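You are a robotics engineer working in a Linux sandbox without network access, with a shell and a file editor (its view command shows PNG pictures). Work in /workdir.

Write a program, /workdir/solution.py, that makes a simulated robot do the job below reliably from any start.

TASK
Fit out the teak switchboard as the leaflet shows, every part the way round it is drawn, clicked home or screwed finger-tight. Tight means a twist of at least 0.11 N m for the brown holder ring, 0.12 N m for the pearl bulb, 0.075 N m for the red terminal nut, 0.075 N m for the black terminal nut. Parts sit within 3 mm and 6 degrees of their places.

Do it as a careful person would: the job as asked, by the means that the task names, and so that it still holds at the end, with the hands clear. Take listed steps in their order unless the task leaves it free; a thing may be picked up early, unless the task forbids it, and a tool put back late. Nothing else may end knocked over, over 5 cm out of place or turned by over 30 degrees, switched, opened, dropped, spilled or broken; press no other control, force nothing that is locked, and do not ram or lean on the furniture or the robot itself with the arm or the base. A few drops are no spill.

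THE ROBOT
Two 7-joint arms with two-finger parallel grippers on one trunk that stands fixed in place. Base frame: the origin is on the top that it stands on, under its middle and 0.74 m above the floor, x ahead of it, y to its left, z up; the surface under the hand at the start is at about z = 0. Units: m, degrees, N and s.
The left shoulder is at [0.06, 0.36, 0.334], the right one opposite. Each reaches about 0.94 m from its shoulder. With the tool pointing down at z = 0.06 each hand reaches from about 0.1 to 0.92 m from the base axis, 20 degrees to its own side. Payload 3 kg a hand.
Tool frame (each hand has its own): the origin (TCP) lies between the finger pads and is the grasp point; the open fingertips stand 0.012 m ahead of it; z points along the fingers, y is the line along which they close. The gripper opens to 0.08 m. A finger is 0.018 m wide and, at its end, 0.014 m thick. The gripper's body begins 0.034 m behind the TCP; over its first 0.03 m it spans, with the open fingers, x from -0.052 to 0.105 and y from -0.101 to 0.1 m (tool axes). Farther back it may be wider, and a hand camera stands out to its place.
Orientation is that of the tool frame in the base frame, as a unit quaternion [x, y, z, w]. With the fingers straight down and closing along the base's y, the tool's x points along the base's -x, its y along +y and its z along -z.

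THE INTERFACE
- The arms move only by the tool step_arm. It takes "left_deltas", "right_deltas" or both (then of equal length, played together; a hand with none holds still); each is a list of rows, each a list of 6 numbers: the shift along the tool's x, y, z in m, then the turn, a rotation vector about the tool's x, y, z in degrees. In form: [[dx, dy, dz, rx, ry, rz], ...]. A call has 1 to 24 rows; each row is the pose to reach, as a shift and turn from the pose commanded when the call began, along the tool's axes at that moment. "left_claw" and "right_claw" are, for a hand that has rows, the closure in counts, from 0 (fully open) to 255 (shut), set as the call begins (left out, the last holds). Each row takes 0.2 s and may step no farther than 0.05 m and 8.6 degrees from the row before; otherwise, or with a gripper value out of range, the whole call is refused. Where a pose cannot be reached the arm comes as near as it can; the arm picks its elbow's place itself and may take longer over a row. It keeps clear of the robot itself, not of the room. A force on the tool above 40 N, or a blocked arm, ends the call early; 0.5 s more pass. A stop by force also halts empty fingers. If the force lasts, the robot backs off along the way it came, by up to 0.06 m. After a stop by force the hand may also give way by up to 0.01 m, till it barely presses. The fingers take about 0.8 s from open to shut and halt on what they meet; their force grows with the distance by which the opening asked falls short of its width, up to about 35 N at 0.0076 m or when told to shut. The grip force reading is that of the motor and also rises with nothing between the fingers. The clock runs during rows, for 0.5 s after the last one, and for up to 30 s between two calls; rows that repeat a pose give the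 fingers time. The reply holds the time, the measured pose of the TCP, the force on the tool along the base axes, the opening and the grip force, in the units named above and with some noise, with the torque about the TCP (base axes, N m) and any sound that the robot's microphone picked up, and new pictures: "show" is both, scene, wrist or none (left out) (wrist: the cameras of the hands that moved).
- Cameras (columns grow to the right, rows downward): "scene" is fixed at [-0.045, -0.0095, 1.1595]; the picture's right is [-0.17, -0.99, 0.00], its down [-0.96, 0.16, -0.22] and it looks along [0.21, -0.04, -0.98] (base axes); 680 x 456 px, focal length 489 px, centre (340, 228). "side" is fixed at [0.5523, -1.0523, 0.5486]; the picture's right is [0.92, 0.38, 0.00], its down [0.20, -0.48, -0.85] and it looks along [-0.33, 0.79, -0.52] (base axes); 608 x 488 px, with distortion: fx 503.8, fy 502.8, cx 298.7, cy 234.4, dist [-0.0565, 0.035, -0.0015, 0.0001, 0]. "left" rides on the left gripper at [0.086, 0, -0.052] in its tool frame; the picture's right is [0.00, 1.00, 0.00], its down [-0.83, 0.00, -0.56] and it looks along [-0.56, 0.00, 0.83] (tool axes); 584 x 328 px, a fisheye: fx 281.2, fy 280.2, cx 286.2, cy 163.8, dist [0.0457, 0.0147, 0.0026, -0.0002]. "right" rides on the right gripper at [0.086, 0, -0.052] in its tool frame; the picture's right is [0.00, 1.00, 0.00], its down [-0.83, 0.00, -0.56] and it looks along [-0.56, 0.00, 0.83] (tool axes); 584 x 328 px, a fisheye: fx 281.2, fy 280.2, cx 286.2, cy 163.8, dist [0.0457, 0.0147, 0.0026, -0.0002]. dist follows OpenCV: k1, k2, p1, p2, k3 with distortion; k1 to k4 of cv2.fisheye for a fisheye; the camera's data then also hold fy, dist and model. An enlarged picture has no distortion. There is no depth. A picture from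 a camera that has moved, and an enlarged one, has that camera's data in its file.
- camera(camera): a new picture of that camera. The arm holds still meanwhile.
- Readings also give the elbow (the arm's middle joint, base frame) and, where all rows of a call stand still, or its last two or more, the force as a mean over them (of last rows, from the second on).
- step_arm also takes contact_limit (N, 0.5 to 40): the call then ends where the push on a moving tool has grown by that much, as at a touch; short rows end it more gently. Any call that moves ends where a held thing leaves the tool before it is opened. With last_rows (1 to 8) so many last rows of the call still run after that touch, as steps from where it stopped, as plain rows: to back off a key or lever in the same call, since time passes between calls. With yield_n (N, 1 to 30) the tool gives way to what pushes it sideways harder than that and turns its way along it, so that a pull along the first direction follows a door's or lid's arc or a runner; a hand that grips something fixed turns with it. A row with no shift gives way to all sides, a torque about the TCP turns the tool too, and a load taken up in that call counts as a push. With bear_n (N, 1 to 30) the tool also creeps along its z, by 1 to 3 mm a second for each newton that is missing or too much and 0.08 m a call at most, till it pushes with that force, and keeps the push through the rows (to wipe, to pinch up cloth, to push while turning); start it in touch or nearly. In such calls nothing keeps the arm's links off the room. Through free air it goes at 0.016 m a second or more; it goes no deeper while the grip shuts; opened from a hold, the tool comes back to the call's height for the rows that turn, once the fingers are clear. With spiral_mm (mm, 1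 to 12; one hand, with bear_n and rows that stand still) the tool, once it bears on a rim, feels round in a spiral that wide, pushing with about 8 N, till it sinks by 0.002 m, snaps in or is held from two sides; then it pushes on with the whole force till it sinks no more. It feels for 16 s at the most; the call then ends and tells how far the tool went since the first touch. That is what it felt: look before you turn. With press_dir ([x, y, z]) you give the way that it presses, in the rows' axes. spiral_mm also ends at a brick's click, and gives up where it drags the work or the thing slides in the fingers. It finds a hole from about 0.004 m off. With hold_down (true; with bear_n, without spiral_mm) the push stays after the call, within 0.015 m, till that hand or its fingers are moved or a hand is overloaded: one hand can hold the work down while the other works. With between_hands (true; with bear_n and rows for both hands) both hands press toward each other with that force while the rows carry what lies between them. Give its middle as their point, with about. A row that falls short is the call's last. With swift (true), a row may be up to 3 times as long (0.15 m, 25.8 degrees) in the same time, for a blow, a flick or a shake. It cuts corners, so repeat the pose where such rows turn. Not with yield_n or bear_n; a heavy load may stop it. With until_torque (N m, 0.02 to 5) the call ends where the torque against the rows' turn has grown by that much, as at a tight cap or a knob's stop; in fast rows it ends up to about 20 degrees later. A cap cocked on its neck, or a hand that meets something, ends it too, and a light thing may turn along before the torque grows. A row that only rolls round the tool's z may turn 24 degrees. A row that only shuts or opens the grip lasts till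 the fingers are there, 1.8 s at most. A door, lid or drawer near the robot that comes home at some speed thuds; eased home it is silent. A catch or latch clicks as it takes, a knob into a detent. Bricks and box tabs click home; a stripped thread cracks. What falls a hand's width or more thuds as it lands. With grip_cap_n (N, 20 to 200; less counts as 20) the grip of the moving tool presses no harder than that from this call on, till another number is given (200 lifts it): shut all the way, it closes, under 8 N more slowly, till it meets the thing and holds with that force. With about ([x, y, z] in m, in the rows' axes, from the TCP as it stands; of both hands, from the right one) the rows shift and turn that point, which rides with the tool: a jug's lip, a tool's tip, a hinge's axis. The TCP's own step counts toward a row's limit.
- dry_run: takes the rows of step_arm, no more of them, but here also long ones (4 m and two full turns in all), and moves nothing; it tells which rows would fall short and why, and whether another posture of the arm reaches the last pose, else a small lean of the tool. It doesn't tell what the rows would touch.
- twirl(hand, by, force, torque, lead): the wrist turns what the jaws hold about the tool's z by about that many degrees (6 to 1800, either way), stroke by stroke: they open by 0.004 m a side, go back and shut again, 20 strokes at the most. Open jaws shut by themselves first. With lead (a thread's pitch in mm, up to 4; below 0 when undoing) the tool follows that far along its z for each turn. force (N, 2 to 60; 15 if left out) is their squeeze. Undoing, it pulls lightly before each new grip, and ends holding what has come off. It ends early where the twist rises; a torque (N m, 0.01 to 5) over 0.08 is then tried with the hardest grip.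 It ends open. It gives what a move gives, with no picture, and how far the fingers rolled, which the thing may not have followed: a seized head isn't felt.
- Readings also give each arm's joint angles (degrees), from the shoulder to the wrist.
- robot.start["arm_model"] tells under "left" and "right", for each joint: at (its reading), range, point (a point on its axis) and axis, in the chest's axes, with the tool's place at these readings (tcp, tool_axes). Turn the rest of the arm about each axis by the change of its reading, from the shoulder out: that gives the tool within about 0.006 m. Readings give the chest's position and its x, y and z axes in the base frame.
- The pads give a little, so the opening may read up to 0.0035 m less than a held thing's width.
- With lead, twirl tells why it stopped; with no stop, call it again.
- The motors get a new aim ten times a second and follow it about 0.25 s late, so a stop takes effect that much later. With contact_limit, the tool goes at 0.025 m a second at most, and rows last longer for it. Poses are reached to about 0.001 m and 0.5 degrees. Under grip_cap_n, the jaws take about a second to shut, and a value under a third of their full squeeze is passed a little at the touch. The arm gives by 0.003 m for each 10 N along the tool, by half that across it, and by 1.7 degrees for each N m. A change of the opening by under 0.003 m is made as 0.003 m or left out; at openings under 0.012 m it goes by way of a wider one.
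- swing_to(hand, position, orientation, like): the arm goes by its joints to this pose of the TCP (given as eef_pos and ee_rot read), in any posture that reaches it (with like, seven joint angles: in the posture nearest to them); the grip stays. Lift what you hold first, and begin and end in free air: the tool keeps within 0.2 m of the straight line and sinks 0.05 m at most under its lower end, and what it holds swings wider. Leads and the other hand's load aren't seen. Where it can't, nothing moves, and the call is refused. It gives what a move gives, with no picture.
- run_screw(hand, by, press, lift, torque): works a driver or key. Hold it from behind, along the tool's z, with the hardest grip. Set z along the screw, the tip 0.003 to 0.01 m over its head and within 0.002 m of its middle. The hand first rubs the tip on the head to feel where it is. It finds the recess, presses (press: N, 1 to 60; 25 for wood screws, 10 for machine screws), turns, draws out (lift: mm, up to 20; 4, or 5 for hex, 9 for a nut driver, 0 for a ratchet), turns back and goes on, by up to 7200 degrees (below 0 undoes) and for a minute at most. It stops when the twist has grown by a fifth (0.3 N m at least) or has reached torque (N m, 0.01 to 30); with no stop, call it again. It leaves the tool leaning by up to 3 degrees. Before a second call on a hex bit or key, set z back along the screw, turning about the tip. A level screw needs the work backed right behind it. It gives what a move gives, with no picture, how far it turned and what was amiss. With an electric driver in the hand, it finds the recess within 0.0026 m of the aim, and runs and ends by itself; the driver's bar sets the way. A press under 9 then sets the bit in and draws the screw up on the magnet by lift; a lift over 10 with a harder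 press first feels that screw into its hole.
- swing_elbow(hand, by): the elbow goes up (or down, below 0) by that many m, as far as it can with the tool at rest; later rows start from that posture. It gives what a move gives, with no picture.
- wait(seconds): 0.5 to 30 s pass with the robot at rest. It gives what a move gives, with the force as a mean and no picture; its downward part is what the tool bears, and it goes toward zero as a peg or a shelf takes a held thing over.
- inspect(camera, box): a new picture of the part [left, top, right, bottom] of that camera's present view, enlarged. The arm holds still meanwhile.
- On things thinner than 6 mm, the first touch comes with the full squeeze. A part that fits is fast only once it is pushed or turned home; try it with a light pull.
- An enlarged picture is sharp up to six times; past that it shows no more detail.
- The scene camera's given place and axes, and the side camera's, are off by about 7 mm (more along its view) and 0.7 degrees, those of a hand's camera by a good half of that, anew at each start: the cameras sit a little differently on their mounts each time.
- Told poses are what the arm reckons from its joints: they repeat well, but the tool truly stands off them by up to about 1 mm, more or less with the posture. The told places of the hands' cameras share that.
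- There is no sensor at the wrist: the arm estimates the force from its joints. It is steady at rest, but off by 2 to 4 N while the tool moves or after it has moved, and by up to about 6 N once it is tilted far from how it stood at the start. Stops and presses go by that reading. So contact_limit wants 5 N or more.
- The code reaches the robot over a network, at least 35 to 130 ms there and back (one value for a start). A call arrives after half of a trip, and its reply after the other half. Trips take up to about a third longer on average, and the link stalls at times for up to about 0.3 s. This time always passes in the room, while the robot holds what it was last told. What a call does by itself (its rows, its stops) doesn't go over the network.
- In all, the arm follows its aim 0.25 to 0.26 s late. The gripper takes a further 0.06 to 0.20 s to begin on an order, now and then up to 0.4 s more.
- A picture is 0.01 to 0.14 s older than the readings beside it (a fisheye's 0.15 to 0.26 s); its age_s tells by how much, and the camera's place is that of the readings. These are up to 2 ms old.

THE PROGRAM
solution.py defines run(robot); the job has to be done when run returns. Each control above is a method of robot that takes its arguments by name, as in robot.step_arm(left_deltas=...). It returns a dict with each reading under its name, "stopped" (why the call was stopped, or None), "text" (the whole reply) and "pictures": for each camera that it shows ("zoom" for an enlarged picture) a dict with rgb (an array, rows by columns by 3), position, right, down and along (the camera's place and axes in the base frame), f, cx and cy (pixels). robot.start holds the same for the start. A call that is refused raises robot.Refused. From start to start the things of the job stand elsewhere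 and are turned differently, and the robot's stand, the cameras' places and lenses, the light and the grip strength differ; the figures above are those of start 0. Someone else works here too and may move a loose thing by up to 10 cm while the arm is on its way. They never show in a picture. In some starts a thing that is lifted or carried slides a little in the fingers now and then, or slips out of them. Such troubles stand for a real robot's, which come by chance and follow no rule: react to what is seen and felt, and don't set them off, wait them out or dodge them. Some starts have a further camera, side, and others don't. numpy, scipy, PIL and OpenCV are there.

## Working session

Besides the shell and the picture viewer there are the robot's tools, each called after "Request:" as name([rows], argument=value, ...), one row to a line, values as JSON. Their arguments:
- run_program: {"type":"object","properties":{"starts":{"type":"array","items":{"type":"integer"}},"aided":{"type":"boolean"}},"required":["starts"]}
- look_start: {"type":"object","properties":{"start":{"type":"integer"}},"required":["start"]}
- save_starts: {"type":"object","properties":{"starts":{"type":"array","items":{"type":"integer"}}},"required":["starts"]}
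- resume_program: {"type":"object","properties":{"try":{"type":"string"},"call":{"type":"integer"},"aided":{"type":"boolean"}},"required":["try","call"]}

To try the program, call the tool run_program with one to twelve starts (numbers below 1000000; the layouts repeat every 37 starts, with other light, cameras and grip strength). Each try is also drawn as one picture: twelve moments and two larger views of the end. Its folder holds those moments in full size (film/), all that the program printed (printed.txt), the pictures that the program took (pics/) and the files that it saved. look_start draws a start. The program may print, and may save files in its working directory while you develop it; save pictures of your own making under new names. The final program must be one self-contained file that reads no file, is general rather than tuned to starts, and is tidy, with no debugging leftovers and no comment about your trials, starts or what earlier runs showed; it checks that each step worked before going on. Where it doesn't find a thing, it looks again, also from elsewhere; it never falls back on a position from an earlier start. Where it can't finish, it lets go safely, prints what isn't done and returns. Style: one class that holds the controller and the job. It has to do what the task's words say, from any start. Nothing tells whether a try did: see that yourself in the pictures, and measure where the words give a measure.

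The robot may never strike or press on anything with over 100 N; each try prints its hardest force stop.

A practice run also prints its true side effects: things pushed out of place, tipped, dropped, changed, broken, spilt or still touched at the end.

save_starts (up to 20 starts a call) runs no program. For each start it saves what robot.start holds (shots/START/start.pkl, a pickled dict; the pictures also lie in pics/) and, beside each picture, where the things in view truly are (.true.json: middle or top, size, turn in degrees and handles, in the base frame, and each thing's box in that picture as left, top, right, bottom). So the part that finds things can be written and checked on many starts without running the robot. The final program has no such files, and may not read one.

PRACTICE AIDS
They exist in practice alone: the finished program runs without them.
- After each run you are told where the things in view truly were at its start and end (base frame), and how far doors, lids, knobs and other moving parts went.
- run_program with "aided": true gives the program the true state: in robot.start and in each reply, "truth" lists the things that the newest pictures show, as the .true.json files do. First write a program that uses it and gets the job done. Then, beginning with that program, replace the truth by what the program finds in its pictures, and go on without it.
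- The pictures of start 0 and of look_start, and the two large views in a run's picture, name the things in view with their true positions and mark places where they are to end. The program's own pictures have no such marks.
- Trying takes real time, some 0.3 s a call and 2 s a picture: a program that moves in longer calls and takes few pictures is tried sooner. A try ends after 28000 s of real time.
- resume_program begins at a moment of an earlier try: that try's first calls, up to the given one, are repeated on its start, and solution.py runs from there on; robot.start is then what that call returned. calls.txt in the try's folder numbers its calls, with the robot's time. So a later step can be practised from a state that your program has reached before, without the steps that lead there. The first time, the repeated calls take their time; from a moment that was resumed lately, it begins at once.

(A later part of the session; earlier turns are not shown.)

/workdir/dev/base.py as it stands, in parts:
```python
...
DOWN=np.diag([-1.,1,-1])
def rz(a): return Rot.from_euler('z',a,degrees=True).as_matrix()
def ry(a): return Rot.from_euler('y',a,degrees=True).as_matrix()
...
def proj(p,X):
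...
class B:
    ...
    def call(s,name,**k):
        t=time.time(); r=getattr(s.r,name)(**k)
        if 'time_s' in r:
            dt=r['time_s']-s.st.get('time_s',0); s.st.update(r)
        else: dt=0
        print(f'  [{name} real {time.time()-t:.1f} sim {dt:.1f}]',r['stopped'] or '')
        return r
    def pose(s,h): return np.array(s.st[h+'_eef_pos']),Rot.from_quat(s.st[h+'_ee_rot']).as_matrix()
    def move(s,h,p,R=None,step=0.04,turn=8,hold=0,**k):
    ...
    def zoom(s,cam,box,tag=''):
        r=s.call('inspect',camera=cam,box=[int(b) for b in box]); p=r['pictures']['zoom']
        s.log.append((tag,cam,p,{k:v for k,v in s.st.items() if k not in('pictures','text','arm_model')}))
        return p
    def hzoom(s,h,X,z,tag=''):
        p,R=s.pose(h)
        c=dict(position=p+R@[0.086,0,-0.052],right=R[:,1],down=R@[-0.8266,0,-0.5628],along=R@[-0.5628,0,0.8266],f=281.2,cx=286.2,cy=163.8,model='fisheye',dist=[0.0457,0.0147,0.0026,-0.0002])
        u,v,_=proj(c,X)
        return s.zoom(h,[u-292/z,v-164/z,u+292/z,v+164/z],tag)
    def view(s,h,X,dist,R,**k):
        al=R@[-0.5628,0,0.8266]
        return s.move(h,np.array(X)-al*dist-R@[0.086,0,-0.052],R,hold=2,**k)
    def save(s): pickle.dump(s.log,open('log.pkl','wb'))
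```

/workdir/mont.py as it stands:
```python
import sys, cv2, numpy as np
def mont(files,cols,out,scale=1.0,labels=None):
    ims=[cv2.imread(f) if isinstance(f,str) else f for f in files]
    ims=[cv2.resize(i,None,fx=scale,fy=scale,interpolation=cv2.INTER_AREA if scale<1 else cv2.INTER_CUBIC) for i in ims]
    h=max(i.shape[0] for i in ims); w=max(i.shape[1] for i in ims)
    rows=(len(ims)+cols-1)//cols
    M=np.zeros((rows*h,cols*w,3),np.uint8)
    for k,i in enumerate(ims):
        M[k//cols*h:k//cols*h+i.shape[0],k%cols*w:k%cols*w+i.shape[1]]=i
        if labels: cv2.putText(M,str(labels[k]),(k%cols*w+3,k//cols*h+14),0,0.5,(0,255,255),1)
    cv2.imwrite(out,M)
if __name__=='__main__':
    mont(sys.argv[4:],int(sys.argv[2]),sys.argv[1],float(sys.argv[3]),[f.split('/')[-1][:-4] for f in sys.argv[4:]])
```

```bash
cd /workdir; grep -v inspect runs/005_start6/printed.txt | cut -c1-260 | head -32; python3 mont.py v/m1.png 4 0.8 $(ls runs/005_start6/pics/*zoom*.png | sed -n 1,12p)
```

```text
/workdir/runs/005_start6 2
  [step_arm real 1.6 sim 2.0] 
right at [ 0.3999 -0.4001  0.3294] err mm [-0.1 -0.1 -0.6] [ 0.11 -0.11  0.  ] [0.7, -37.6, -6.9, 154.0, -4.6, 63.4, -2.7] F [-0.3, 1.0, -0.2]
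  [step_arm real 2.0 sim 2.6] 
left at [0.3067 0.0604 0.2263] err mm [-0.5  0.4  0.3] [0.   0.   0.11] [24.2, -20.4, 27.7, 155.4, 13.5, 43.6, 40.6] F [0.9, 0.5, 0.8]
  [step_arm real 0.8 sim 1.2] 
left at [0.3074 0.0606 0.226 ] err mm [0.2 0.6 0. ] [0.   0.   0.11] [24.1, -20.2, 27.6, 155.2, 13.4, 43.6, 40.5] F [0.6, 0.8, 0.9]
{'position': array([0.221 , 0.0602, 0.2777]), 'right': array([-5.0e-04,  1.0e+00,  1.1e-03]), 'down': array([ 8.272e-01, -2.000e-04,  5.619e-01]), 'along': array([ 0.5619,  0.0012, -0.8272]), 'f': 311.6, 'cx': 294.1, 'cy': 293.1, 'age_s': 0.219, 'rgb': (584, 5
{'position': array([0.221 , 0.0602, 0.2778]), 'right': array([-5.0e-04,  1.0e+00,  1.1e-03]), 'down': array([ 8.272e-01, -2.000e-04,  5.620e-01]), 'along': array([ 0.562 ,  0.0011, -0.8272]), 'f': 556.3, 'cx': 46.5, 'cy': 292.5, 'age_s': 0.199, 'rgb': (584, 58
  [step_arm real 1.8 sim 2.3] 
left at [0.4011 0.0591 0.2228] err mm [ 0.1 -0.9 -0.1] [-0.32 -0.18 -0.4 ] [17.5, 4.2, 18.7, 128.9, 14.2, 68.2, 28.2] F [-0.5, -0.5, -0.7]
  [step_arm real 0.9 sim 1.2] 
left at [0.4015 0.06   0.2231] err mm [0.5 0.  0.2] [0.25 0.29 0.06] [17.4, 4.4, 18.6, 128.5, 14.0, 68.8, 28.8] F [-0.2, -1.6, 1.0]
{'position': array([0.3452, 0.0595, 0.3066]), 'right': array([-5.0e-04,  1.0e+00,  6.1e-03]), 'down': array([ 9.881e-01, -5.000e-04,  1.538e-01]), 'along': array([ 0.1538,  0.0061, -0.9881]), 'f': 312.8, 'cx': 295.1, 'cy': 291.5, 'age_s': 0.222, 'rgb': (584, 5
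{'position': array([0.3452, 0.0595, 0.3065]), 'right': array([-4.0e-04,  1.0e+00,  6.1e-03]), 'down': array([ 9.881e-01, -5.000e-04,  1.538e-01]), 'along': array([ 0.1538,  0.0061, -0.9881]), 'f': 547.9, 'cx': 33.8, 'cy': 292.5, 'age_s': 0.205, 'rgb': (584, 58
  [step_arm real 1.8 sim 2.9] 
left at [0.3643 0.0296 0.2188] err mm [-0.4 -0.3 -0.4] [ 0.18  0.08 -0.13] [20.7, -7.5, 24.4, 145.1, 19.4, 42.7, 80.4] F [0.4, 0.4, 0.7]
  [step_arm real 1.3 sim 1.2] 
left at [0.3643 0.0297 0.2193] err mm [-0.4 -0.2  0.1] [-0.07 -0.15  0.16] [20.7, -7.8, 24.4, 145.4, 19.8, 42.3, 80.4] F [-0.6, 0.7, 0.6]
{'position': array([ 0.3152, -0.0284,  0.2853]), 'right': array([-0.7676,  0.641 , -0.0019]), 'down': array([0.5839, 0.7005, 0.4104]), 'along': array([ 0.2644,  0.3138, -0.9119]), 'f': 312.6, 'cx': 293.1, 'cy': 292.3, 'age_s': 0.208, 'rgb': (584, 584, 3)}
{'position': array([ 0.3152, -0.0284,  0.2853]), 'right': array([-0.7675,  0.641 , -0.0019]), 'down': array([0.5839, 0.7005, 0.4104]), 'along': array([ 0.2644,  0.3138, -0.9119]), 'f': 563.9, 'cx': 133.3, 'cy': 126.6, 'age_s': 0.221, 'rgb': (584, 584, 3)}
  [step_arm real 2.7 sim 4.2] 
left at [0.3647 0.09   0.2186] err mm [-0.  -0.1 -0.6] [-0.14  0.19  0.03] [24.0, -9.5, 18.0, 145.5, 2.0, 53.5, -9.8] F [0.8, -0.2, 0.6]
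  [step_arm real 1.4 sim 1.3] 
left at [0.3646 0.0902 0.219 ] err mm [-0.1  0.1 -0.2] [-0.12 -0.32  0.1 ] [24.0, -9.8, 18.1, 145.8, 1.8, 53.1, -9.5] F [0.9, -0.1, 2.3]
{'position': array([0.3149, 0.1486, 0.2845]), 'right': array([0.7657, 0.6432, 0.0037]), 'down': array([ 0.5841, -0.6978,  0.4146]), 'along': array([ 0.2692, -0.3153, -0.91  ]), 'f': 312.3, 'cx': 293.1, 'cy': 293.8, 'age_s': 0.216, 'rgb': (584, 584, 3)}
{'position': array([0.3149, 0.1486, 0.2844]), 'right': array([0.7657, 0.6432, 0.0036]), 'down': array([ 0.5841, -0.6978,  0.4146]), 'along': array([ 0.2692, -0.3154, -0.91  ]), 'f': 537.9, 'cx': 95.2, 'cy': 498.6, 'age_s': 0.229, 'rgb': (584, 584, 3)}
  [step_arm real 1.7 sim 2.9] 
left at [0.3924 0.0705 0.2426] err mm [ 0.5 -0.2  0.1] [ 0.46  0.08 -0.03] [26.7, -4.7, 20.0, 136.6, -16.6, 61.5, -43.9] F [0.0, 1.1, 2.2]
  [step_arm real 0.9 sim 1.2] 
left at [0.3912 0.0707 0.2426] err mm [-0.7  0.   0.1] [-0.11  0.2   0.06] [26.7, -5.1, 19.9, 137.0, -16.1, 61.0, -44.1] F [0.8, 0.8, 1.8]
{'position': array([0.4023, 0.1333, 0.3205]), 'right': array([ 0.9848, -0.1735, -0.0035]), 'down': array([-0.1673, -0.9545,  0.2468]), 'along': array([-0.0461, -0.2425, -0.9691]), 'f': 311.6, 'cx': 290.2, 'cy': 293.1, 'age_s': 0.219, 'rgb': (584, 584, 3)}
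```

View /workdir/v/m1.png

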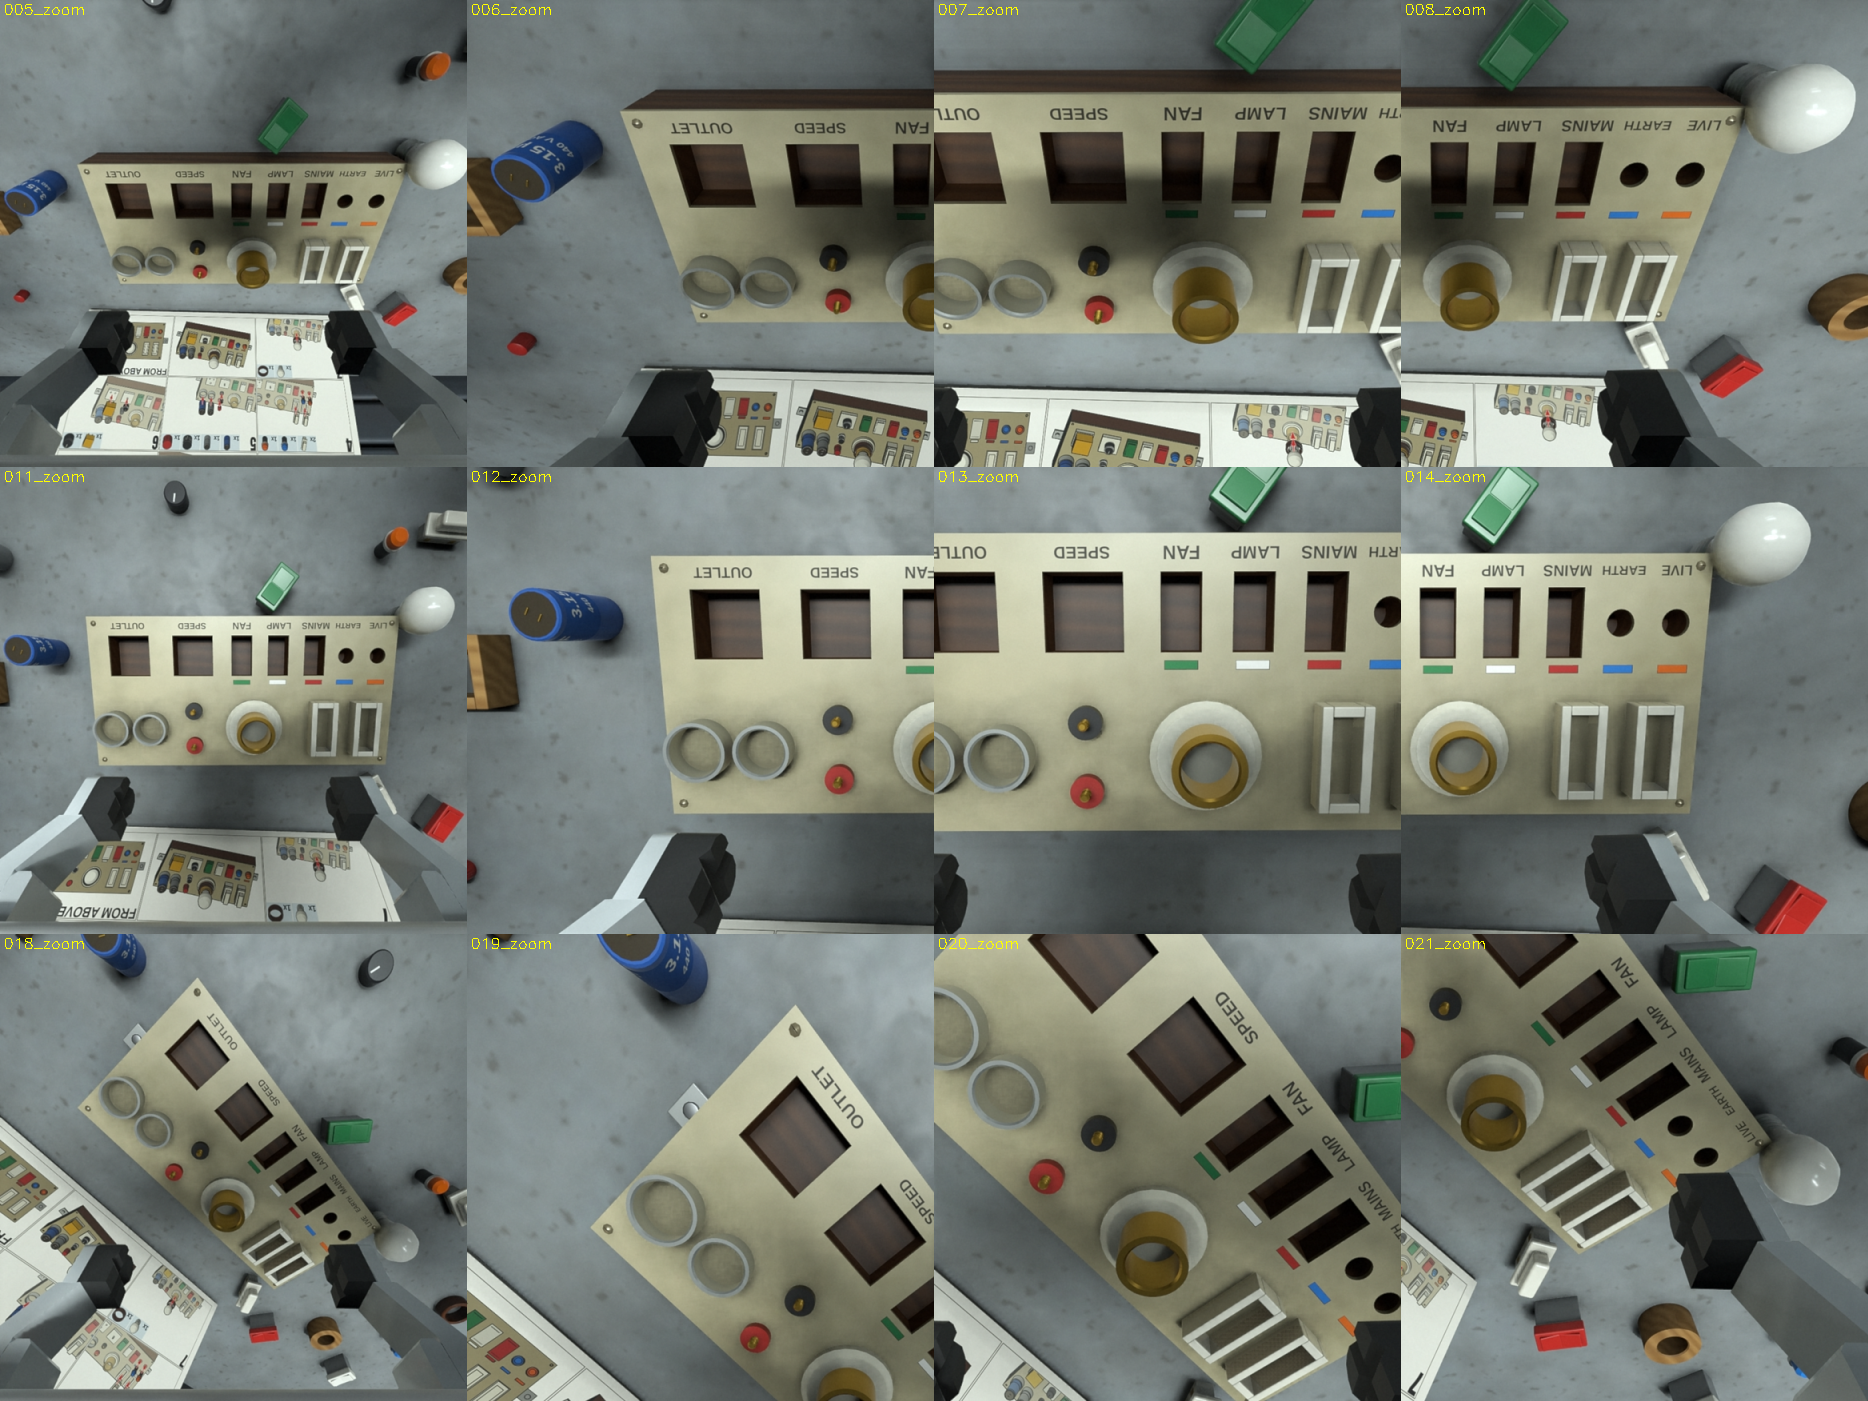

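```bash
cd /workdir; python3 - <<'E'
s=open('dev/base.py').read()
s=s.replace("return s.zoom(h,[u-292/z,v-164/z,u+292/z,v+164/z],tag)","return s.zoom(h,np.clip([u-292/z,v-164/z,u+292/z,v+164/z],0,[584,328,584,328]),tag)")
open('dev/base.py','w').write(s)
E
cat dev/base.py > solution.py; cat >> solution.py <<'E'
def run(robot):
    print('START',time.time())
    b=B(robot)
    T=robot.start['truth']
    if abs(T[0]['centre'][0]-0.541)>0.002:
        for i in range(5): b.call('wait',seconds=5)
        print('END',time.time()); return
    C=np.array([0.39,0.06,0.03])
    for h,o,sg in (('left','right',1),('right','left',-1)):
        b.move(o,[0.4,-0.45*sg,0.33],DOWN)
        for yaw,tilt,dist in [(0,0,0.26),(0,25,0.26),(80,0,0.26),(0,0,0.2),(-80,0,0.26)]:
            b.view(h,C,dist,rz(yaw)@ry(tilt)@DOWN)
            p=b.hzoom(h,C,1.5,'board')
            if h=='left':
                for dy in (-0.1,0,0.1):
                    p=b.hzoom(h,C+[0.02,dy,0],3,'board')
        for t in T:
            c=np.array(t['centre'])
            if (c[1]>0.05)!=(h=='left'): continue
            if t['name'] in('white switch module','blue pilot light'): continue
            a0=np.degrees(np.arctan2(c[1]-0.36*sg,c[0]-0.06))
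            for yaw in (-60,50):
                b.view(h,c,0.21,rz(a0+yaw)@DOWN)
                b.hzoom(h,c,5,t['name'])
        if h=='right':
            for c,n in (([0.335,-0.155,0.025],'blue cap'),([0.375,-0.24,0.015],'square')):
                for yaw in (-60,50):
                    b.view(h,c,0.21,rz(yaw)@DOWN); b.hzoom(h,c,4.5,n)
        b.save()
        b.move(h,b.pose(h)[0]*[1,1,0]+[0,0,0.3])
    r=b.view('right',[0.60,-0.13,0.03],0.25,DOWN); print(r['text'])
    b.hzoom('right',[0.585,-0.13,0.03],3.5,'leaf')
    r=b.view('right',[0.60,0.0,0.03],0.25,DOWN)
    b.hzoom('right',[0.59,0.02,0.03],3.5,'leaf')
    b.hzoom('right',[0.59,0.04,0.03],6,'leaf')
    b.hzoom('right',[0.59,-0.08,0.03],6,'leaf')
    b.zoom('scene',[310,35,367,75],'leaf')
    b.move('right',[0.42,-0.45,0.12],DOWN)
    b.call('camera',camera='side')
    for yaw in (0,90):
        b.move('right',[0.42,-0.45,0.12],rz(yaw)@DOWN)
        u,v,z=proj(robot.start['pictures']['side'],[0.42,-0.45,0.19])
        b.zoom('side',np.clip([u-120,v-96,u+120,v+96],0,[608,488]*2),'hand')
    b.save()
    print('END',time.time())
E
```

```text
(no output)
```

Request:
run_program(starts=[6,1,2,3], aided=true)

```text
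start 6: the program crashed; ended at 48 s after 48 calls; force stops 0; side effects: none; picture: runs/006_start6/film.png
truly, at the start (base frame, m): red switch module middle [0.541, 0.315, 0.018], turned 61.0 degrees; white switch module middle [0.506, 0.498, 0.018], turned 86.0 degrees; green switch module middle [0.269, 0.106, 0.018], turned 53.0 degrees; speed regulator middle [0.236, -0.349, 0.022], turned -56.0 degrees; black regulator knob middle [0.172, 0.0, 0.008], turned -99.0 degrees; three-pin outlet module middle [0.413, -0.329, 0.017], turned 17.0 degrees; yellow plug-in tester middle [0.384, -0.397, 0.02], turned 86.0 degrees; orange pilot light middle [0.223, 0.227, 0.019], turned -15.0 degrees; blue pilot light middle [0.393, 0.488, 0.019], turned 26.0 degrees; porcelain fuse carrier middle [0.51, 0.239, 0.018], turned 120.0 degrees; porcelain fuse carrier middle [0.206, 0.29, 0.018], turned -5.0 degrees; brown holder ring middle [0.284, 0.49, 0.008], turned 175.0 degrees; pearl bulb middle [0.298, 0.248, 0.037], turned 150.0 degrees; red terminal nut middle [0.522, -0.275, 0.008], turned -60.0 degrees; black terminal nut middle [0.328, -0.328, 0.008], turned 152.0 degrees; grey test capacitor middle [0.229, -0.203, 0.025], turned -49.0 degrees
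truly, at the end (base frame, m): red switch module middle [0.541, 0.315, 0.018], turned 61.0 degrees; white switch module middle [0.506, 0.498, 0.018], turned 86.0 degrees; green switch module middle [0.269, 0.106, 0.018], turned 53.0 degrees; speed regulator middle [0.236, -0.349, 0.022], turned -56.0 degrees; black regulator knob middle [0.172, 0.0, 0.008], turned -99.0 degrees; three-pin outlet module middle [0.413, -0.329, 0.017], turned 17.0 degrees; yellow plug-in tester middle [0.384, -0.397, 0.02], turned 86.0 degrees; orange pilot light middle [0.223, 0.227, 0.019], turned -15.0 degrees; blue pilot light middle [0.393, 0.488, 0.019], turned 26.0 degrees; porcelain fuse carrier middle [0.51, 0.239, 0.018], turned 120.0 degrees; porcelain fuse carrier middle [0.206, 0.29, 0.018], turned -5.0 degrees; brown holder ring middle [0.284, 0.49, 0.008], turned 175.0 degrees; pearl bulb middle [0.298, 0.248, 0.037], turned 150.0 degrees; red terminal nut middle [0.522, -0.275, 0.008], turned -60.0 degrees; black terminal nut middle [0.328, -0.328, 0.008], turned 152.0 degrees; grey test capacitor middle [0.229, -0.203, 0.025], turned -49.0 degrees
m 0.0] 
  [step_arm real 0.8 sim 0.9] 
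left at [0.2496 0.1217 0.1405] err mm [ 2.140e+01 -1.371e+02 -1.000e-01] [ 0.32  0.75 67.27] [163.6, 98.3, -92.2, 165.2, 90.1, 99.3, -33.5] F [-1.1, 1.1, -0.1]
  [inspect real 1.2 sim 0.0] 
  [step_arm real 0.7 sim 0.9] 
left at [0.25   0.1231 0.1409] err mm [ 58.6 -97.9   0.3] [ -0.42   0.67 -42.22] [163.6, 98.2, -92.2, 165.4, 90.0, 99.3, -33.1] F [-0.7, 1.3, 0.3]
  [inspect real 1.2 sim 0.0] 
  [step_arm real 0.9 sim 1.3] 
left at [0.3018 0.1551 0.1408] err mm [-199.9 -115.     1.2] [ 0.1   0.51 34.81] [150.7, 88.1, -93.3, 163.1, 86.3, 89.7, -52.7] F [-0.1, 0.2, -0.1]
  [inspect real 1.5 sim 0.0] 
  [step_arm real 2.9 sim 3.9] 
left at [0.4839 0.2202 0.1388] err mm [ 0.3 -0.4 -0.8] [ 0.29  0.21 -0.04] [107.3, 59.6, -86.2, 141.3, 72.2, 64.5, 6.1] F [-1.1, 0.8, 0.2]
  [inspect real 1.2 sim 0.0] 
  [step_arm real 2.0 sim 3.1] 
left at [0.3103 0.2832 0.1393] err mm [106.8 -38.9  -0.3] [-0.07 -0.25 45.74] [142.2, 74.5, -97.9, 173.8, 80.6, 75.2, -71.4] F [-0.4, -0.8, 0.6]
  [inspect real 1.5 sim 0.0] 
  [step_arm real 0.6 sim 0.9] 
left at [0.3102 0.2832 0.1391] err mm [133.5   6.5  -0.5] [  0.17  -0.21 -63.65] [141.7, 78.2, -96.6, 173.7, 82.2, 78.8, -71.3] F [-0.1, -1.6, 0.5]
  [inspect real 1.1 sim 0.0] 
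  [step_arm real 0.7 sim 1.0] 
left at [0.3101 0.2832 0.1391] err mm [  54.  -222.8    9.5] [-0.06 -0.22 -9.39] [141.7, 78.2, -96.7, 173.7, 82.2, 78.8, -71.3] F [0.0, -1.7, 0.5]
Traceback (most recent call last):
  File "solution.py", line 77, in run
    b.hzoom(h,c,5,t['name'])
    ~~~~~~~^^^^^^^^^^^^^^^^^
  File "solution.py", line 49, in hzoom
    return s.zoom(h,np.clip([u-292/z,v-164/z,u+292/z,v+164/z],0,[584,328,584,328]),tag)
           ~~~~~~^^^^^^^^^^^^^^^^^^^^^^^^^^^^^^^^^^^^^^^^^^^^^^^^^^^^^^^^^^^^^^^^^^^^^^
  File "solution.py", line 42, in zoom
    r=s.call('inspect',camera=cam,box=[int(b) for b in box]); p=r['pictures']['zoom']
  File "solution.py", line 22, in call
    t=time.time(); r=getattr(s.r,name)(**k)
                     ~~~~~~~~~~~~~~~~~^^^^^
Refused: the box must be [left, top, right, bottom]

start 1: the program ran to its end; ended at 28 s after 5 calls; force stops 0; side effects: none; picture: runs/006_start1/film.png
truly, at the start (base frame, m): red switch module middle [0.41, 0.273, 0.018], turned 151.0 degrees; white switch module middle [0.222, 0.174, 0.018], turned -152.0 degrees; green switch module middle [0.267, 0.267, 0.018], turned 13.0 degrees; speed regulator middle [0.378, -0.462, 0.022], turned 11.0 degrees; black regulator knob middle [0.473, -0.252, 0.008], turned 135.0 degrees; three-pin outlet module middle [0.188, -0.264, 0.017], turned 17.0 degrees; yellow plug-in tester middle [0.44, -0.195, 0.02], turned 11.0 degrees; orange pilot light middle [0.249, 0.439, 0.019], turned -76.0 degrees; blue pilot light middle [0.191, 0.313, 0.019], turned 24.0 degrees; porcelain fuse carrier middle [0.486, -0.073, 0.018], turned 35.0 degrees; porcelain fuse carrier middle [0.269, 0.029, 0.018], turned 136.0 degrees; brown holder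 ring middle [0.55, 0.422, 0.008], turned 170.0 degrees; pearl bulb middle [0.586, 0.307, 0.037], turned -59.0 degrees; red terminal nut middle [0.414, -0.392, 0.008], turned 149.0 degrees; black terminal nut middle [0.604, -0.236, 0.008], turned -55.0 degrees; grey test capacitor middle [0.515, 0.151, 0.025], turned -94.0 degrees
truly, at the end (base frame, m): red switch module middle [0.41, 0.273, 0.018], turned 151.0 degrees; white switch module middle [0.222, 0.174, 0.018], turned -152.0 degrees; green switch module middle [0.267, 0.267, 0.018], turned 13.0 degrees; speed regulator middle [0.378, -0.462, 0.022], turned 11.0 degrees; black regulator knob middle [0.473, -0.252, 0.008], turned 135.0 degrees; three-pin outlet module middle [0.188, -0.264, 0.017], turned 17.0 degrees; yellow plug-in tester middle [0.44, -0.195, 0.02], turned 11.0 degrees; orange pilot light middle [0.249, 0.439, 0.019], turned -76.0 degrees; blue pilot light middle [0.191, 0.313, 0.019], turned 24.0 degrees; porcelain fuse carrier middle [0.486, -0.073, 0.018], turned 35.0 degrees; porcelain fuse carrier middle [0.269, 0.029, 0.018], turned 136.0 degrees; brown holder ring middle [0.55, 0.422, 0.008], turned 170.0 degrees; pearl bulb middle [0.586, 0.307, 0.037], turned -59.0 degrees; red terminal nut middle [0.414, -0.392, 0.008], turned 149.0 degrees; black terminal nut middle [0.604, -0.236, 0.008], turned -55.0 degrees; grey test capacitor middle [0.515, 0.151, 0.025], turned -94.0 degrees
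START 1798104754.4209824
  [wait real 2.5 sim 5.6] 
  [wait real 3.4 sim 5.5] 
  [wait real 3.4 sim 5.6] 
  [wait real 3.5 sim 5.6] 
  [wait real 3.8 sim 5.5] 
END 1798104771.0401266

start 2: the program ran to its end; ended at 28 s after 5 calls; force stops 0; side effects: none; picture: runs/006_start2/film.png
truly, at the start (base frame, m): red switch module middle [0.192, 0.099, 0.018], turned -106.0 degrees; white switch module middle [0.653, 0.151, 0.018], turned -118.0 degrees; green switch module middle [0.261, -0.041, 0.018], turned -76.0 degrees; speed regulator middle [0.5, -0.275, 0.022], turned 113.0 degrees; black regulator knob middle [0.205, -0.021, 0.008], turned -107.0 degrees; three-pin outlet module middle [0.154, -0.129, 0.017], turned 8.0 degrees; yellow plug-in tester middle [0.526, -0.437, 0.02], turned 157.0 degrees; orange pilot light middle [0.435, 0.352, 0.019], turned 65.0 degrees; blue pilot light middle [0.202, 0.192, 0.019], turned -25.0 degrees; porcelain fuse carrier middle [0.481, 0.075, 0.018], turned 142.0 degrees; porcelain fuse carrier middle [0.5, 0.271, 0.018], turned -26.0 degrees; brown holder ring middle [0.303, 0.095, 0.008], turned 1.0 degrees; pearl bulb middle [0.492, -0.029, 0.037], turned 122.0 degrees; red terminal nut middle [0.243, -0.259, 0.008], turned -80.0 degrees; black terminal nut middle [0.506, -0.169, 0.008], turned -109.0 degrees; grey test capacitor middle [0.206, -0.489, 0.025], turned 137.0 degrees
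truly, at the end (base frame, m): red switch module middle [0.192, 0.099, 0.018], turned -106.0 degrees; white switch module middle [0.653, 0.151, 0.018], turned -118.0 degrees; green switch module middle [0.261, -0.041, 0.018], turned -76.0 degrees; speed regulator middle [0.5, -0.275, 0.022], turned 113.0 degrees; black regulator knob middle [0.205, -0.021, 0.008], turned -107.0 degrees; three-pin outlet module middle [0.154, -0.129, 0.017], turned 8.0 degrees; yellow plug-in tester middle [0.526, -0.437, 0.02], turned 157.0 degrees; orange pilot light middle [0.435, 0.352, 0.019], turned 65.0 degrees; blue pilot light middle [0.202, 0.192, 0.019], turned -25.0 degrees; porcelain fuse carrier middle [0.481, 0.075, 0.018], turned 142.0 degrees; porcelain fuse carrier middle [0.5, 0.271, 0.018], turned -26.0 degrees; brown holder ring middle [0.303, 0.095, 0.008], turned 1.0 degrees; pearl bulb middle [0.492, -0.029, 0.037], turned 122.0 degrees; red terminal nut middle [0.243, -0.259, 0.008], turned -80.0 degrees; black terminal nut middle [0.506, -0.169, 0.008], turned -109.0 degrees; grey test capacitor middle [0.206, -0.489, 0.025], turned 137.0 degrees
START 1798104753.4687521
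  [wait real 2.7 sim 5.6] 
  [wait real 3.4 sim 5.6] 
  [wait real 3.3 sim 5.5] 
  [wait real 3.3 sim 5.6] 
  [wait real 3.4 sim 5.5] 
END 1798104769.6002681

start 3: the program ran to its end; ended at 28 s after 5 calls; force stops 0; side effects: none; picture: runs/006_start3/film.png
truly, at the start (base frame, m): red switch module middle [0.632, 0.512, 0.018], turned -119.0 degrees; white switch module middle [0.28, 0.193, 0.018], turned -158.0 degrees; green switch module middle [0.223, 0.04, 0.018], turned 179.0 degrees; speed regulator middle [0.17, -0.221, 0.022], turned 85.0 degrees; black regulator knob middle [0.452, -0.142, 0.008], turned 72.0 degrees; three-pin outlet module middle [0.284, -0.046, 0.017], turned 161.0 degrees; yellow plug-in tester middle [0.313, -0.161, 0.022], turned 55.0 degrees; orange pilot light middle [0.533, 0.557, 0.019], turned 7.0 degrees; blue pilot light middle [0.255, 0.35, 0.019], turned 160.0 degrees; porcelain fuse carrier middle [0.573, 0.45, 0.018], turned 174.0 degrees; porcelain fuse carrier middle [0.158, 0.15, 0.018], turned 67.0 degrees; brown holder ring middle [0.168, 0.565, 0.008], turned -68.0 degrees; pearl bulb middle [0.282, 0.486, 0.037], turned 168.0 degrees; red terminal nut middle [0.229, 0.129, 0.008], turned -65.0 degrees; black terminal nut middle [0.394, -0.056, 0.008], turned 90.0 degrees; grey test capacitor middle [0.27, 0.035, 0.025], turned -59.0 degrees
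truly, at the end (base frame, m): red switch module middle [0.632, 0.512, 0.018], turned -119.0 degrees; white switch module middle [0.28, 0.193, 0.018], turned -158.0 degrees; green switch module middle [0.223, 0.04, 0.018], turned 179.0 degrees; speed regulator middle [0.17, -0.221, 0.022], turned 85.0 degrees; black regulator knob middle [0.452, -0.142, 0.008], turned 72.0 degrees; three-pin outlet module middle [0.284, -0.046, 0.017], turned 161.0 degrees; yellow plug-in tester middle [0.313, -0.161, 0.022], turned 55.0 degrees; orange pilot light middle [0.533, 0.557, 0.019], turned 7.0 degrees; blue pilot light middle [0.255, 0.35, 0.019], turned 160.0 degrees; porcelain fuse carrier middle [0.573, 0.45, 0.018], turned 174.0 degrees; porcelain fuse carrier middle [0.158, 0.15, 0.018], turned 67.0 degrees; brown holder ring middle [0.168, 0.565, 0.008], turned -68.0 degrees; pearl bulb middle [0.282, 0.486, 0.037], turned 168.0 degrees; red terminal nut middle [0.229, 0.129, 0.008], turned -65.0 degrees; black terminal nut middle [0.394, -0.056, 0.008], turned 90.0 degrees; grey test capacitor middle [0.27, 0.035, 0.025], turned -59.0 degrees
START 1798104753.4870708
  [wait real 2.8 sim 5.6] 
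  [wait real 3.2 sim 5.7] 
  [wait real 3.2 sim 5.6] 
  [wait real 3.5 sim 5.7] 
  [wait real 3.4 sim 5.6] 
END 1798104769.6121216
```

```bash
cd /workdir; grep -v inspect runs/006_start6/printed.txt | cut -c1-200 | head -32
```

```text
START 1798104754.1845481
  [step_arm real 1.3 sim 2.2] 
right at [ 0.4001 -0.4501  0.3303] err mm [ 0.1 -0.1  0.3] [0.11 0.   0.  ] [-2.9, -36.0, -11.1, 152.4, -7.2, 63.2, -8.6] F [0.2, 1.6, -0.1]
  [step_arm real 1.5 sim 2.6] 
left at [0.3292 0.0606 0.1929] err mm [-0.5  0.6 -0. ] [0. 0. 0.] [22.1, -12.3, 27.2, 154.5, 9.3, 36.9, 41.3] F [0.6, 1.7, 0.2]
  [step_arm real 1.1 sim 2.3] 
left at [0.4043 0.0597 0.2037] err mm [ 0.1 -0.3  0.6] [ 0.17 -0.18 -0.27] [17.0, 6.5, 19.2, 129.2, 13.3, 65.7, 28.5] F [0.2, -0.3, -0.4]
  [step_arm real 4.6 sim 5.9] 
left at [0.38   0.0007 0.1925] err mm [ 0.5  0.1 -0.4] [-0.46  0.37  0.18] [135.5, 48.4, -89.9, 135.5, 58.7, 62.0, 88.3] F [1.7, 2.0, -0.7]
  [step_arm real 2.6 sim 3.7] 
left at [0.3631 0.0602 0.1437] err mm [-0.3  0.2  0.4] [ 0.46 -0.23  0.23] [136.5, 31.9, -85.8, 147.7, 50.7, 42.3, 9.4] F [0.1, 0.5, 0.9]
  [step_arm real 2.3 sim 3.7] 
left at [0.3799 0.1195 0.1921] err mm [ 0.4  0.1 -0.8] [-0.25  0.06 -0.02] [151.6, 28.0, -110.6, 152.8, 38.9, 44.8, -71.4] F [0.9, -0.1, 0.7]
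  [step_arm real 1.7 sim 3.0] 
left at [0.5287 0.344  0.1404] err mm [ 1.1 -0.3  0.8] [ 0.12  0.19 -0.26] [69.4, 16.5, -64.5, 142.3, 27.2, 33.7, -83.0] F [0.4, 0.9, -0.1]
  [step_arm real 2.1 sim 4.0] 
left at [0.5181 0.2921 0.1398] err mm [-0.  -0.3  0.2] [ 0.28 -0.38  0.16] [90.9, 35.2, -78.4, 140.9, 53.1, 44.7, 16.5] F [0.6, 0.1, -0.5]
  [step_arm real 2.9 sim 5.1] 
left at [0.2795 0.1364 0.141 ] err mm [-0.8  0.3  1.4] [-0.25 -0.04  0.03] [163.9, 45.8, -102.5, 166.1, 65.8, 50.2, -109.0] F [-0.4, 0.9, 0.5]
  [step_arm real 1.9 sim 3.0] 
left at [0.2494 0.1131 0.1403] err mm [12.6  6.8  0.7] [ -0.12   0.12 -27.47] [163.9, 98.7, -91.9, 164.4, 90.7, 99.1, -28.2] F [0.0, 0.7, 1.2]
  [step_arm real 0.8 sim 0.9] 
left at [0.2496 0.1217 0.1405] err mm [ 2.140e+01 -1.371e+02 -1.000e-01] [ 0.32  0.75 67.27] [163.6, 98.3, -92.2, 165.2, 90.1, 99.3, -33.5] F [-1.1, 1.1, -0.1]
  [step_arm real 0.7 sim 0.9] 
left at [0.25   0.1231 0.1409] err mm [ 58.6 -97.9   0.3] [ -0.42   0.67 -42.22] [163.6, 98.2, -92.2, 165.4, 90.0, 99.3, -33.1] F [-0.7, 1.3, 0.3]
  [step_arm real 0.9 sim 1.3] 
left at [0.3018 0.1551 0.1408] err mm [-199.9 -115.     1.2] [ 0.1   0.51 34.81] [150.7, 88.1, -93.3, 163.1, 86.3, 89.7, -52.7] F [-0.1, 0.2, -0.1]
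  [step_arm real 2.9 sim 3.9] 
left at [0.4839 0.2202 0.1388] err mm [ 0.3 -0.4 -0.8] [ 0.29  0.21 -0.04] [107.3, 59.6, -86.2, 141.3, 72.2, 64.5, 6.1] F [-1.1, 0.8, 0.2]
  [step_arm real 2.0 sim 3.1] 
left at [0.3103 0.2832 0.1393] err mm [106.8 -38.9  -0.3] [-0.07 -0.25 45.74] [142.2, 74.5, -97.9, 173.8, 80.6, 75.2, -71.4] F [-0.4, -0.8, 0.6]
  [step_arm real 0.6 sim 0.9] 
```

View /workdir/runs/006_start6/film.png

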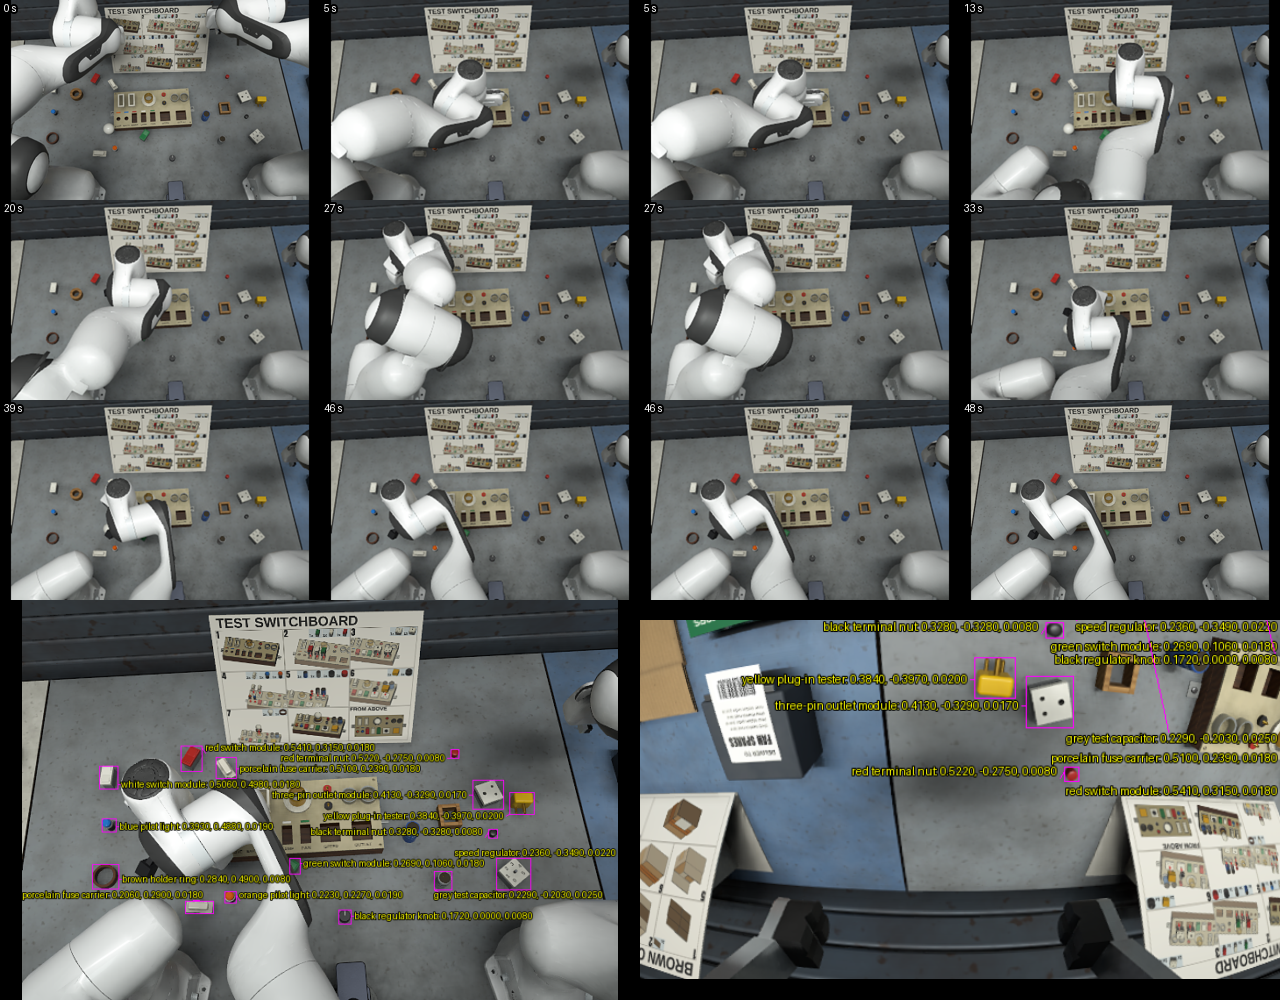

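```bash
cd /workdir; cat > dev/util.py <<'E'
import json, cv2, numpy as np, glob, pickle
def load(f):
    p=json.load(open(f[:-4]+'.json'))
    for k in ('position','right','down','along','dist'):
        if k in p: p[k]=np.array(p[k],float)
    p['rgb']=cv2.imread(f)[:,:,::-1].copy()
    return p
E
python3 - <<'E'
import sys; sys.path.insert(0,'dev')
from util import *; from base import proj
fs=sorted(glob.glob('runs/006_start6/pics/*zoom.png')); print(fs)
out=None
for f,(a,b) in zip(fs[5:8],((0.06,0.2),(-0.06,0.06),(-0.2,-0.06))):
    p=load(f)
    u,v=np.meshgrid(np.arange(-0.2,0.2,0.00025),np.arange(0.1,-0.1,-0.00025))
    X=np.stack([0.39+v,0.06-u,0*u+0.03],-1)
    x,y,z=proj(p,X)
    im=cv2.remap(p['rgb'],x.astype('f4'),y.astype('f4'),cv2.INTER_CUBIC)
    if out is None: out=im
    m=(u>=a)&(u<b); out[m]=im[m]
for i in range(0,1600,80): cv2.line(out,(i,0),(i,12),(255,255,0)); cv2.putText(out,str(i//4-200),(i+2,24),0,0.4,(255,255,0))
cv2.imwrite('v/a.png',out[:,:,::-1])
E
```

```text
['runs/006_start6/pics/003_zoom.png', 'runs/006_start6/pics/004_zoom.png', 'runs/006_start6/pics/005_zoom.png', 'runs/006_start6/pics/007_zoom.png', 'runs/006_start6/pics/009_zoom.png', 'runs/006_start6/pics/010_zoom.png', 'runs/006_start6/pics/011_zoom.png', 'runs/006_start6/pics/012_zoom.png', 'runs/006_start6/pics/015_zoom.png', 'runs/006_start6/pics/016_zoom.png', 'runs/006_start6/pics/017_zoom.png', 'runs/006_start6/pics/018_zoom.png', 'runs/006_start6/pics/020_zoom.png', 'runs/006_start6/pics/021_zoom.png', 'runs/006_start6/pics/022_zoom.png', 'runs/006_start6/pics/023_zoom.png', 'runs/006_start6/pics/026_zoom.png', 'runs/006_start6/pics/027_zoom.png', 'runs/006_start6/pics/028_zoom.png', 'runs/006_start6/pics/029_zoom.png', 'runs/006_start6/pics/031_zoom.png', 'runs/006_start6/pics/034_zoom.png',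 'runs/006_start6/pics/037_zoom.png', 'runs/006_start6/pics/039_zoom.png', 'runs/006_start6/pics/041_zoom.png', 'runs/006_start6/pics/043_zoom.png', 'runs/006_start6/pics/046_zoom.png', 'runs/006_start6/pics/048_zoom.png', 'runs/006_start6/pics/051_zoom.png', 'runs/006_start6/pics/053_zoom.png']
```

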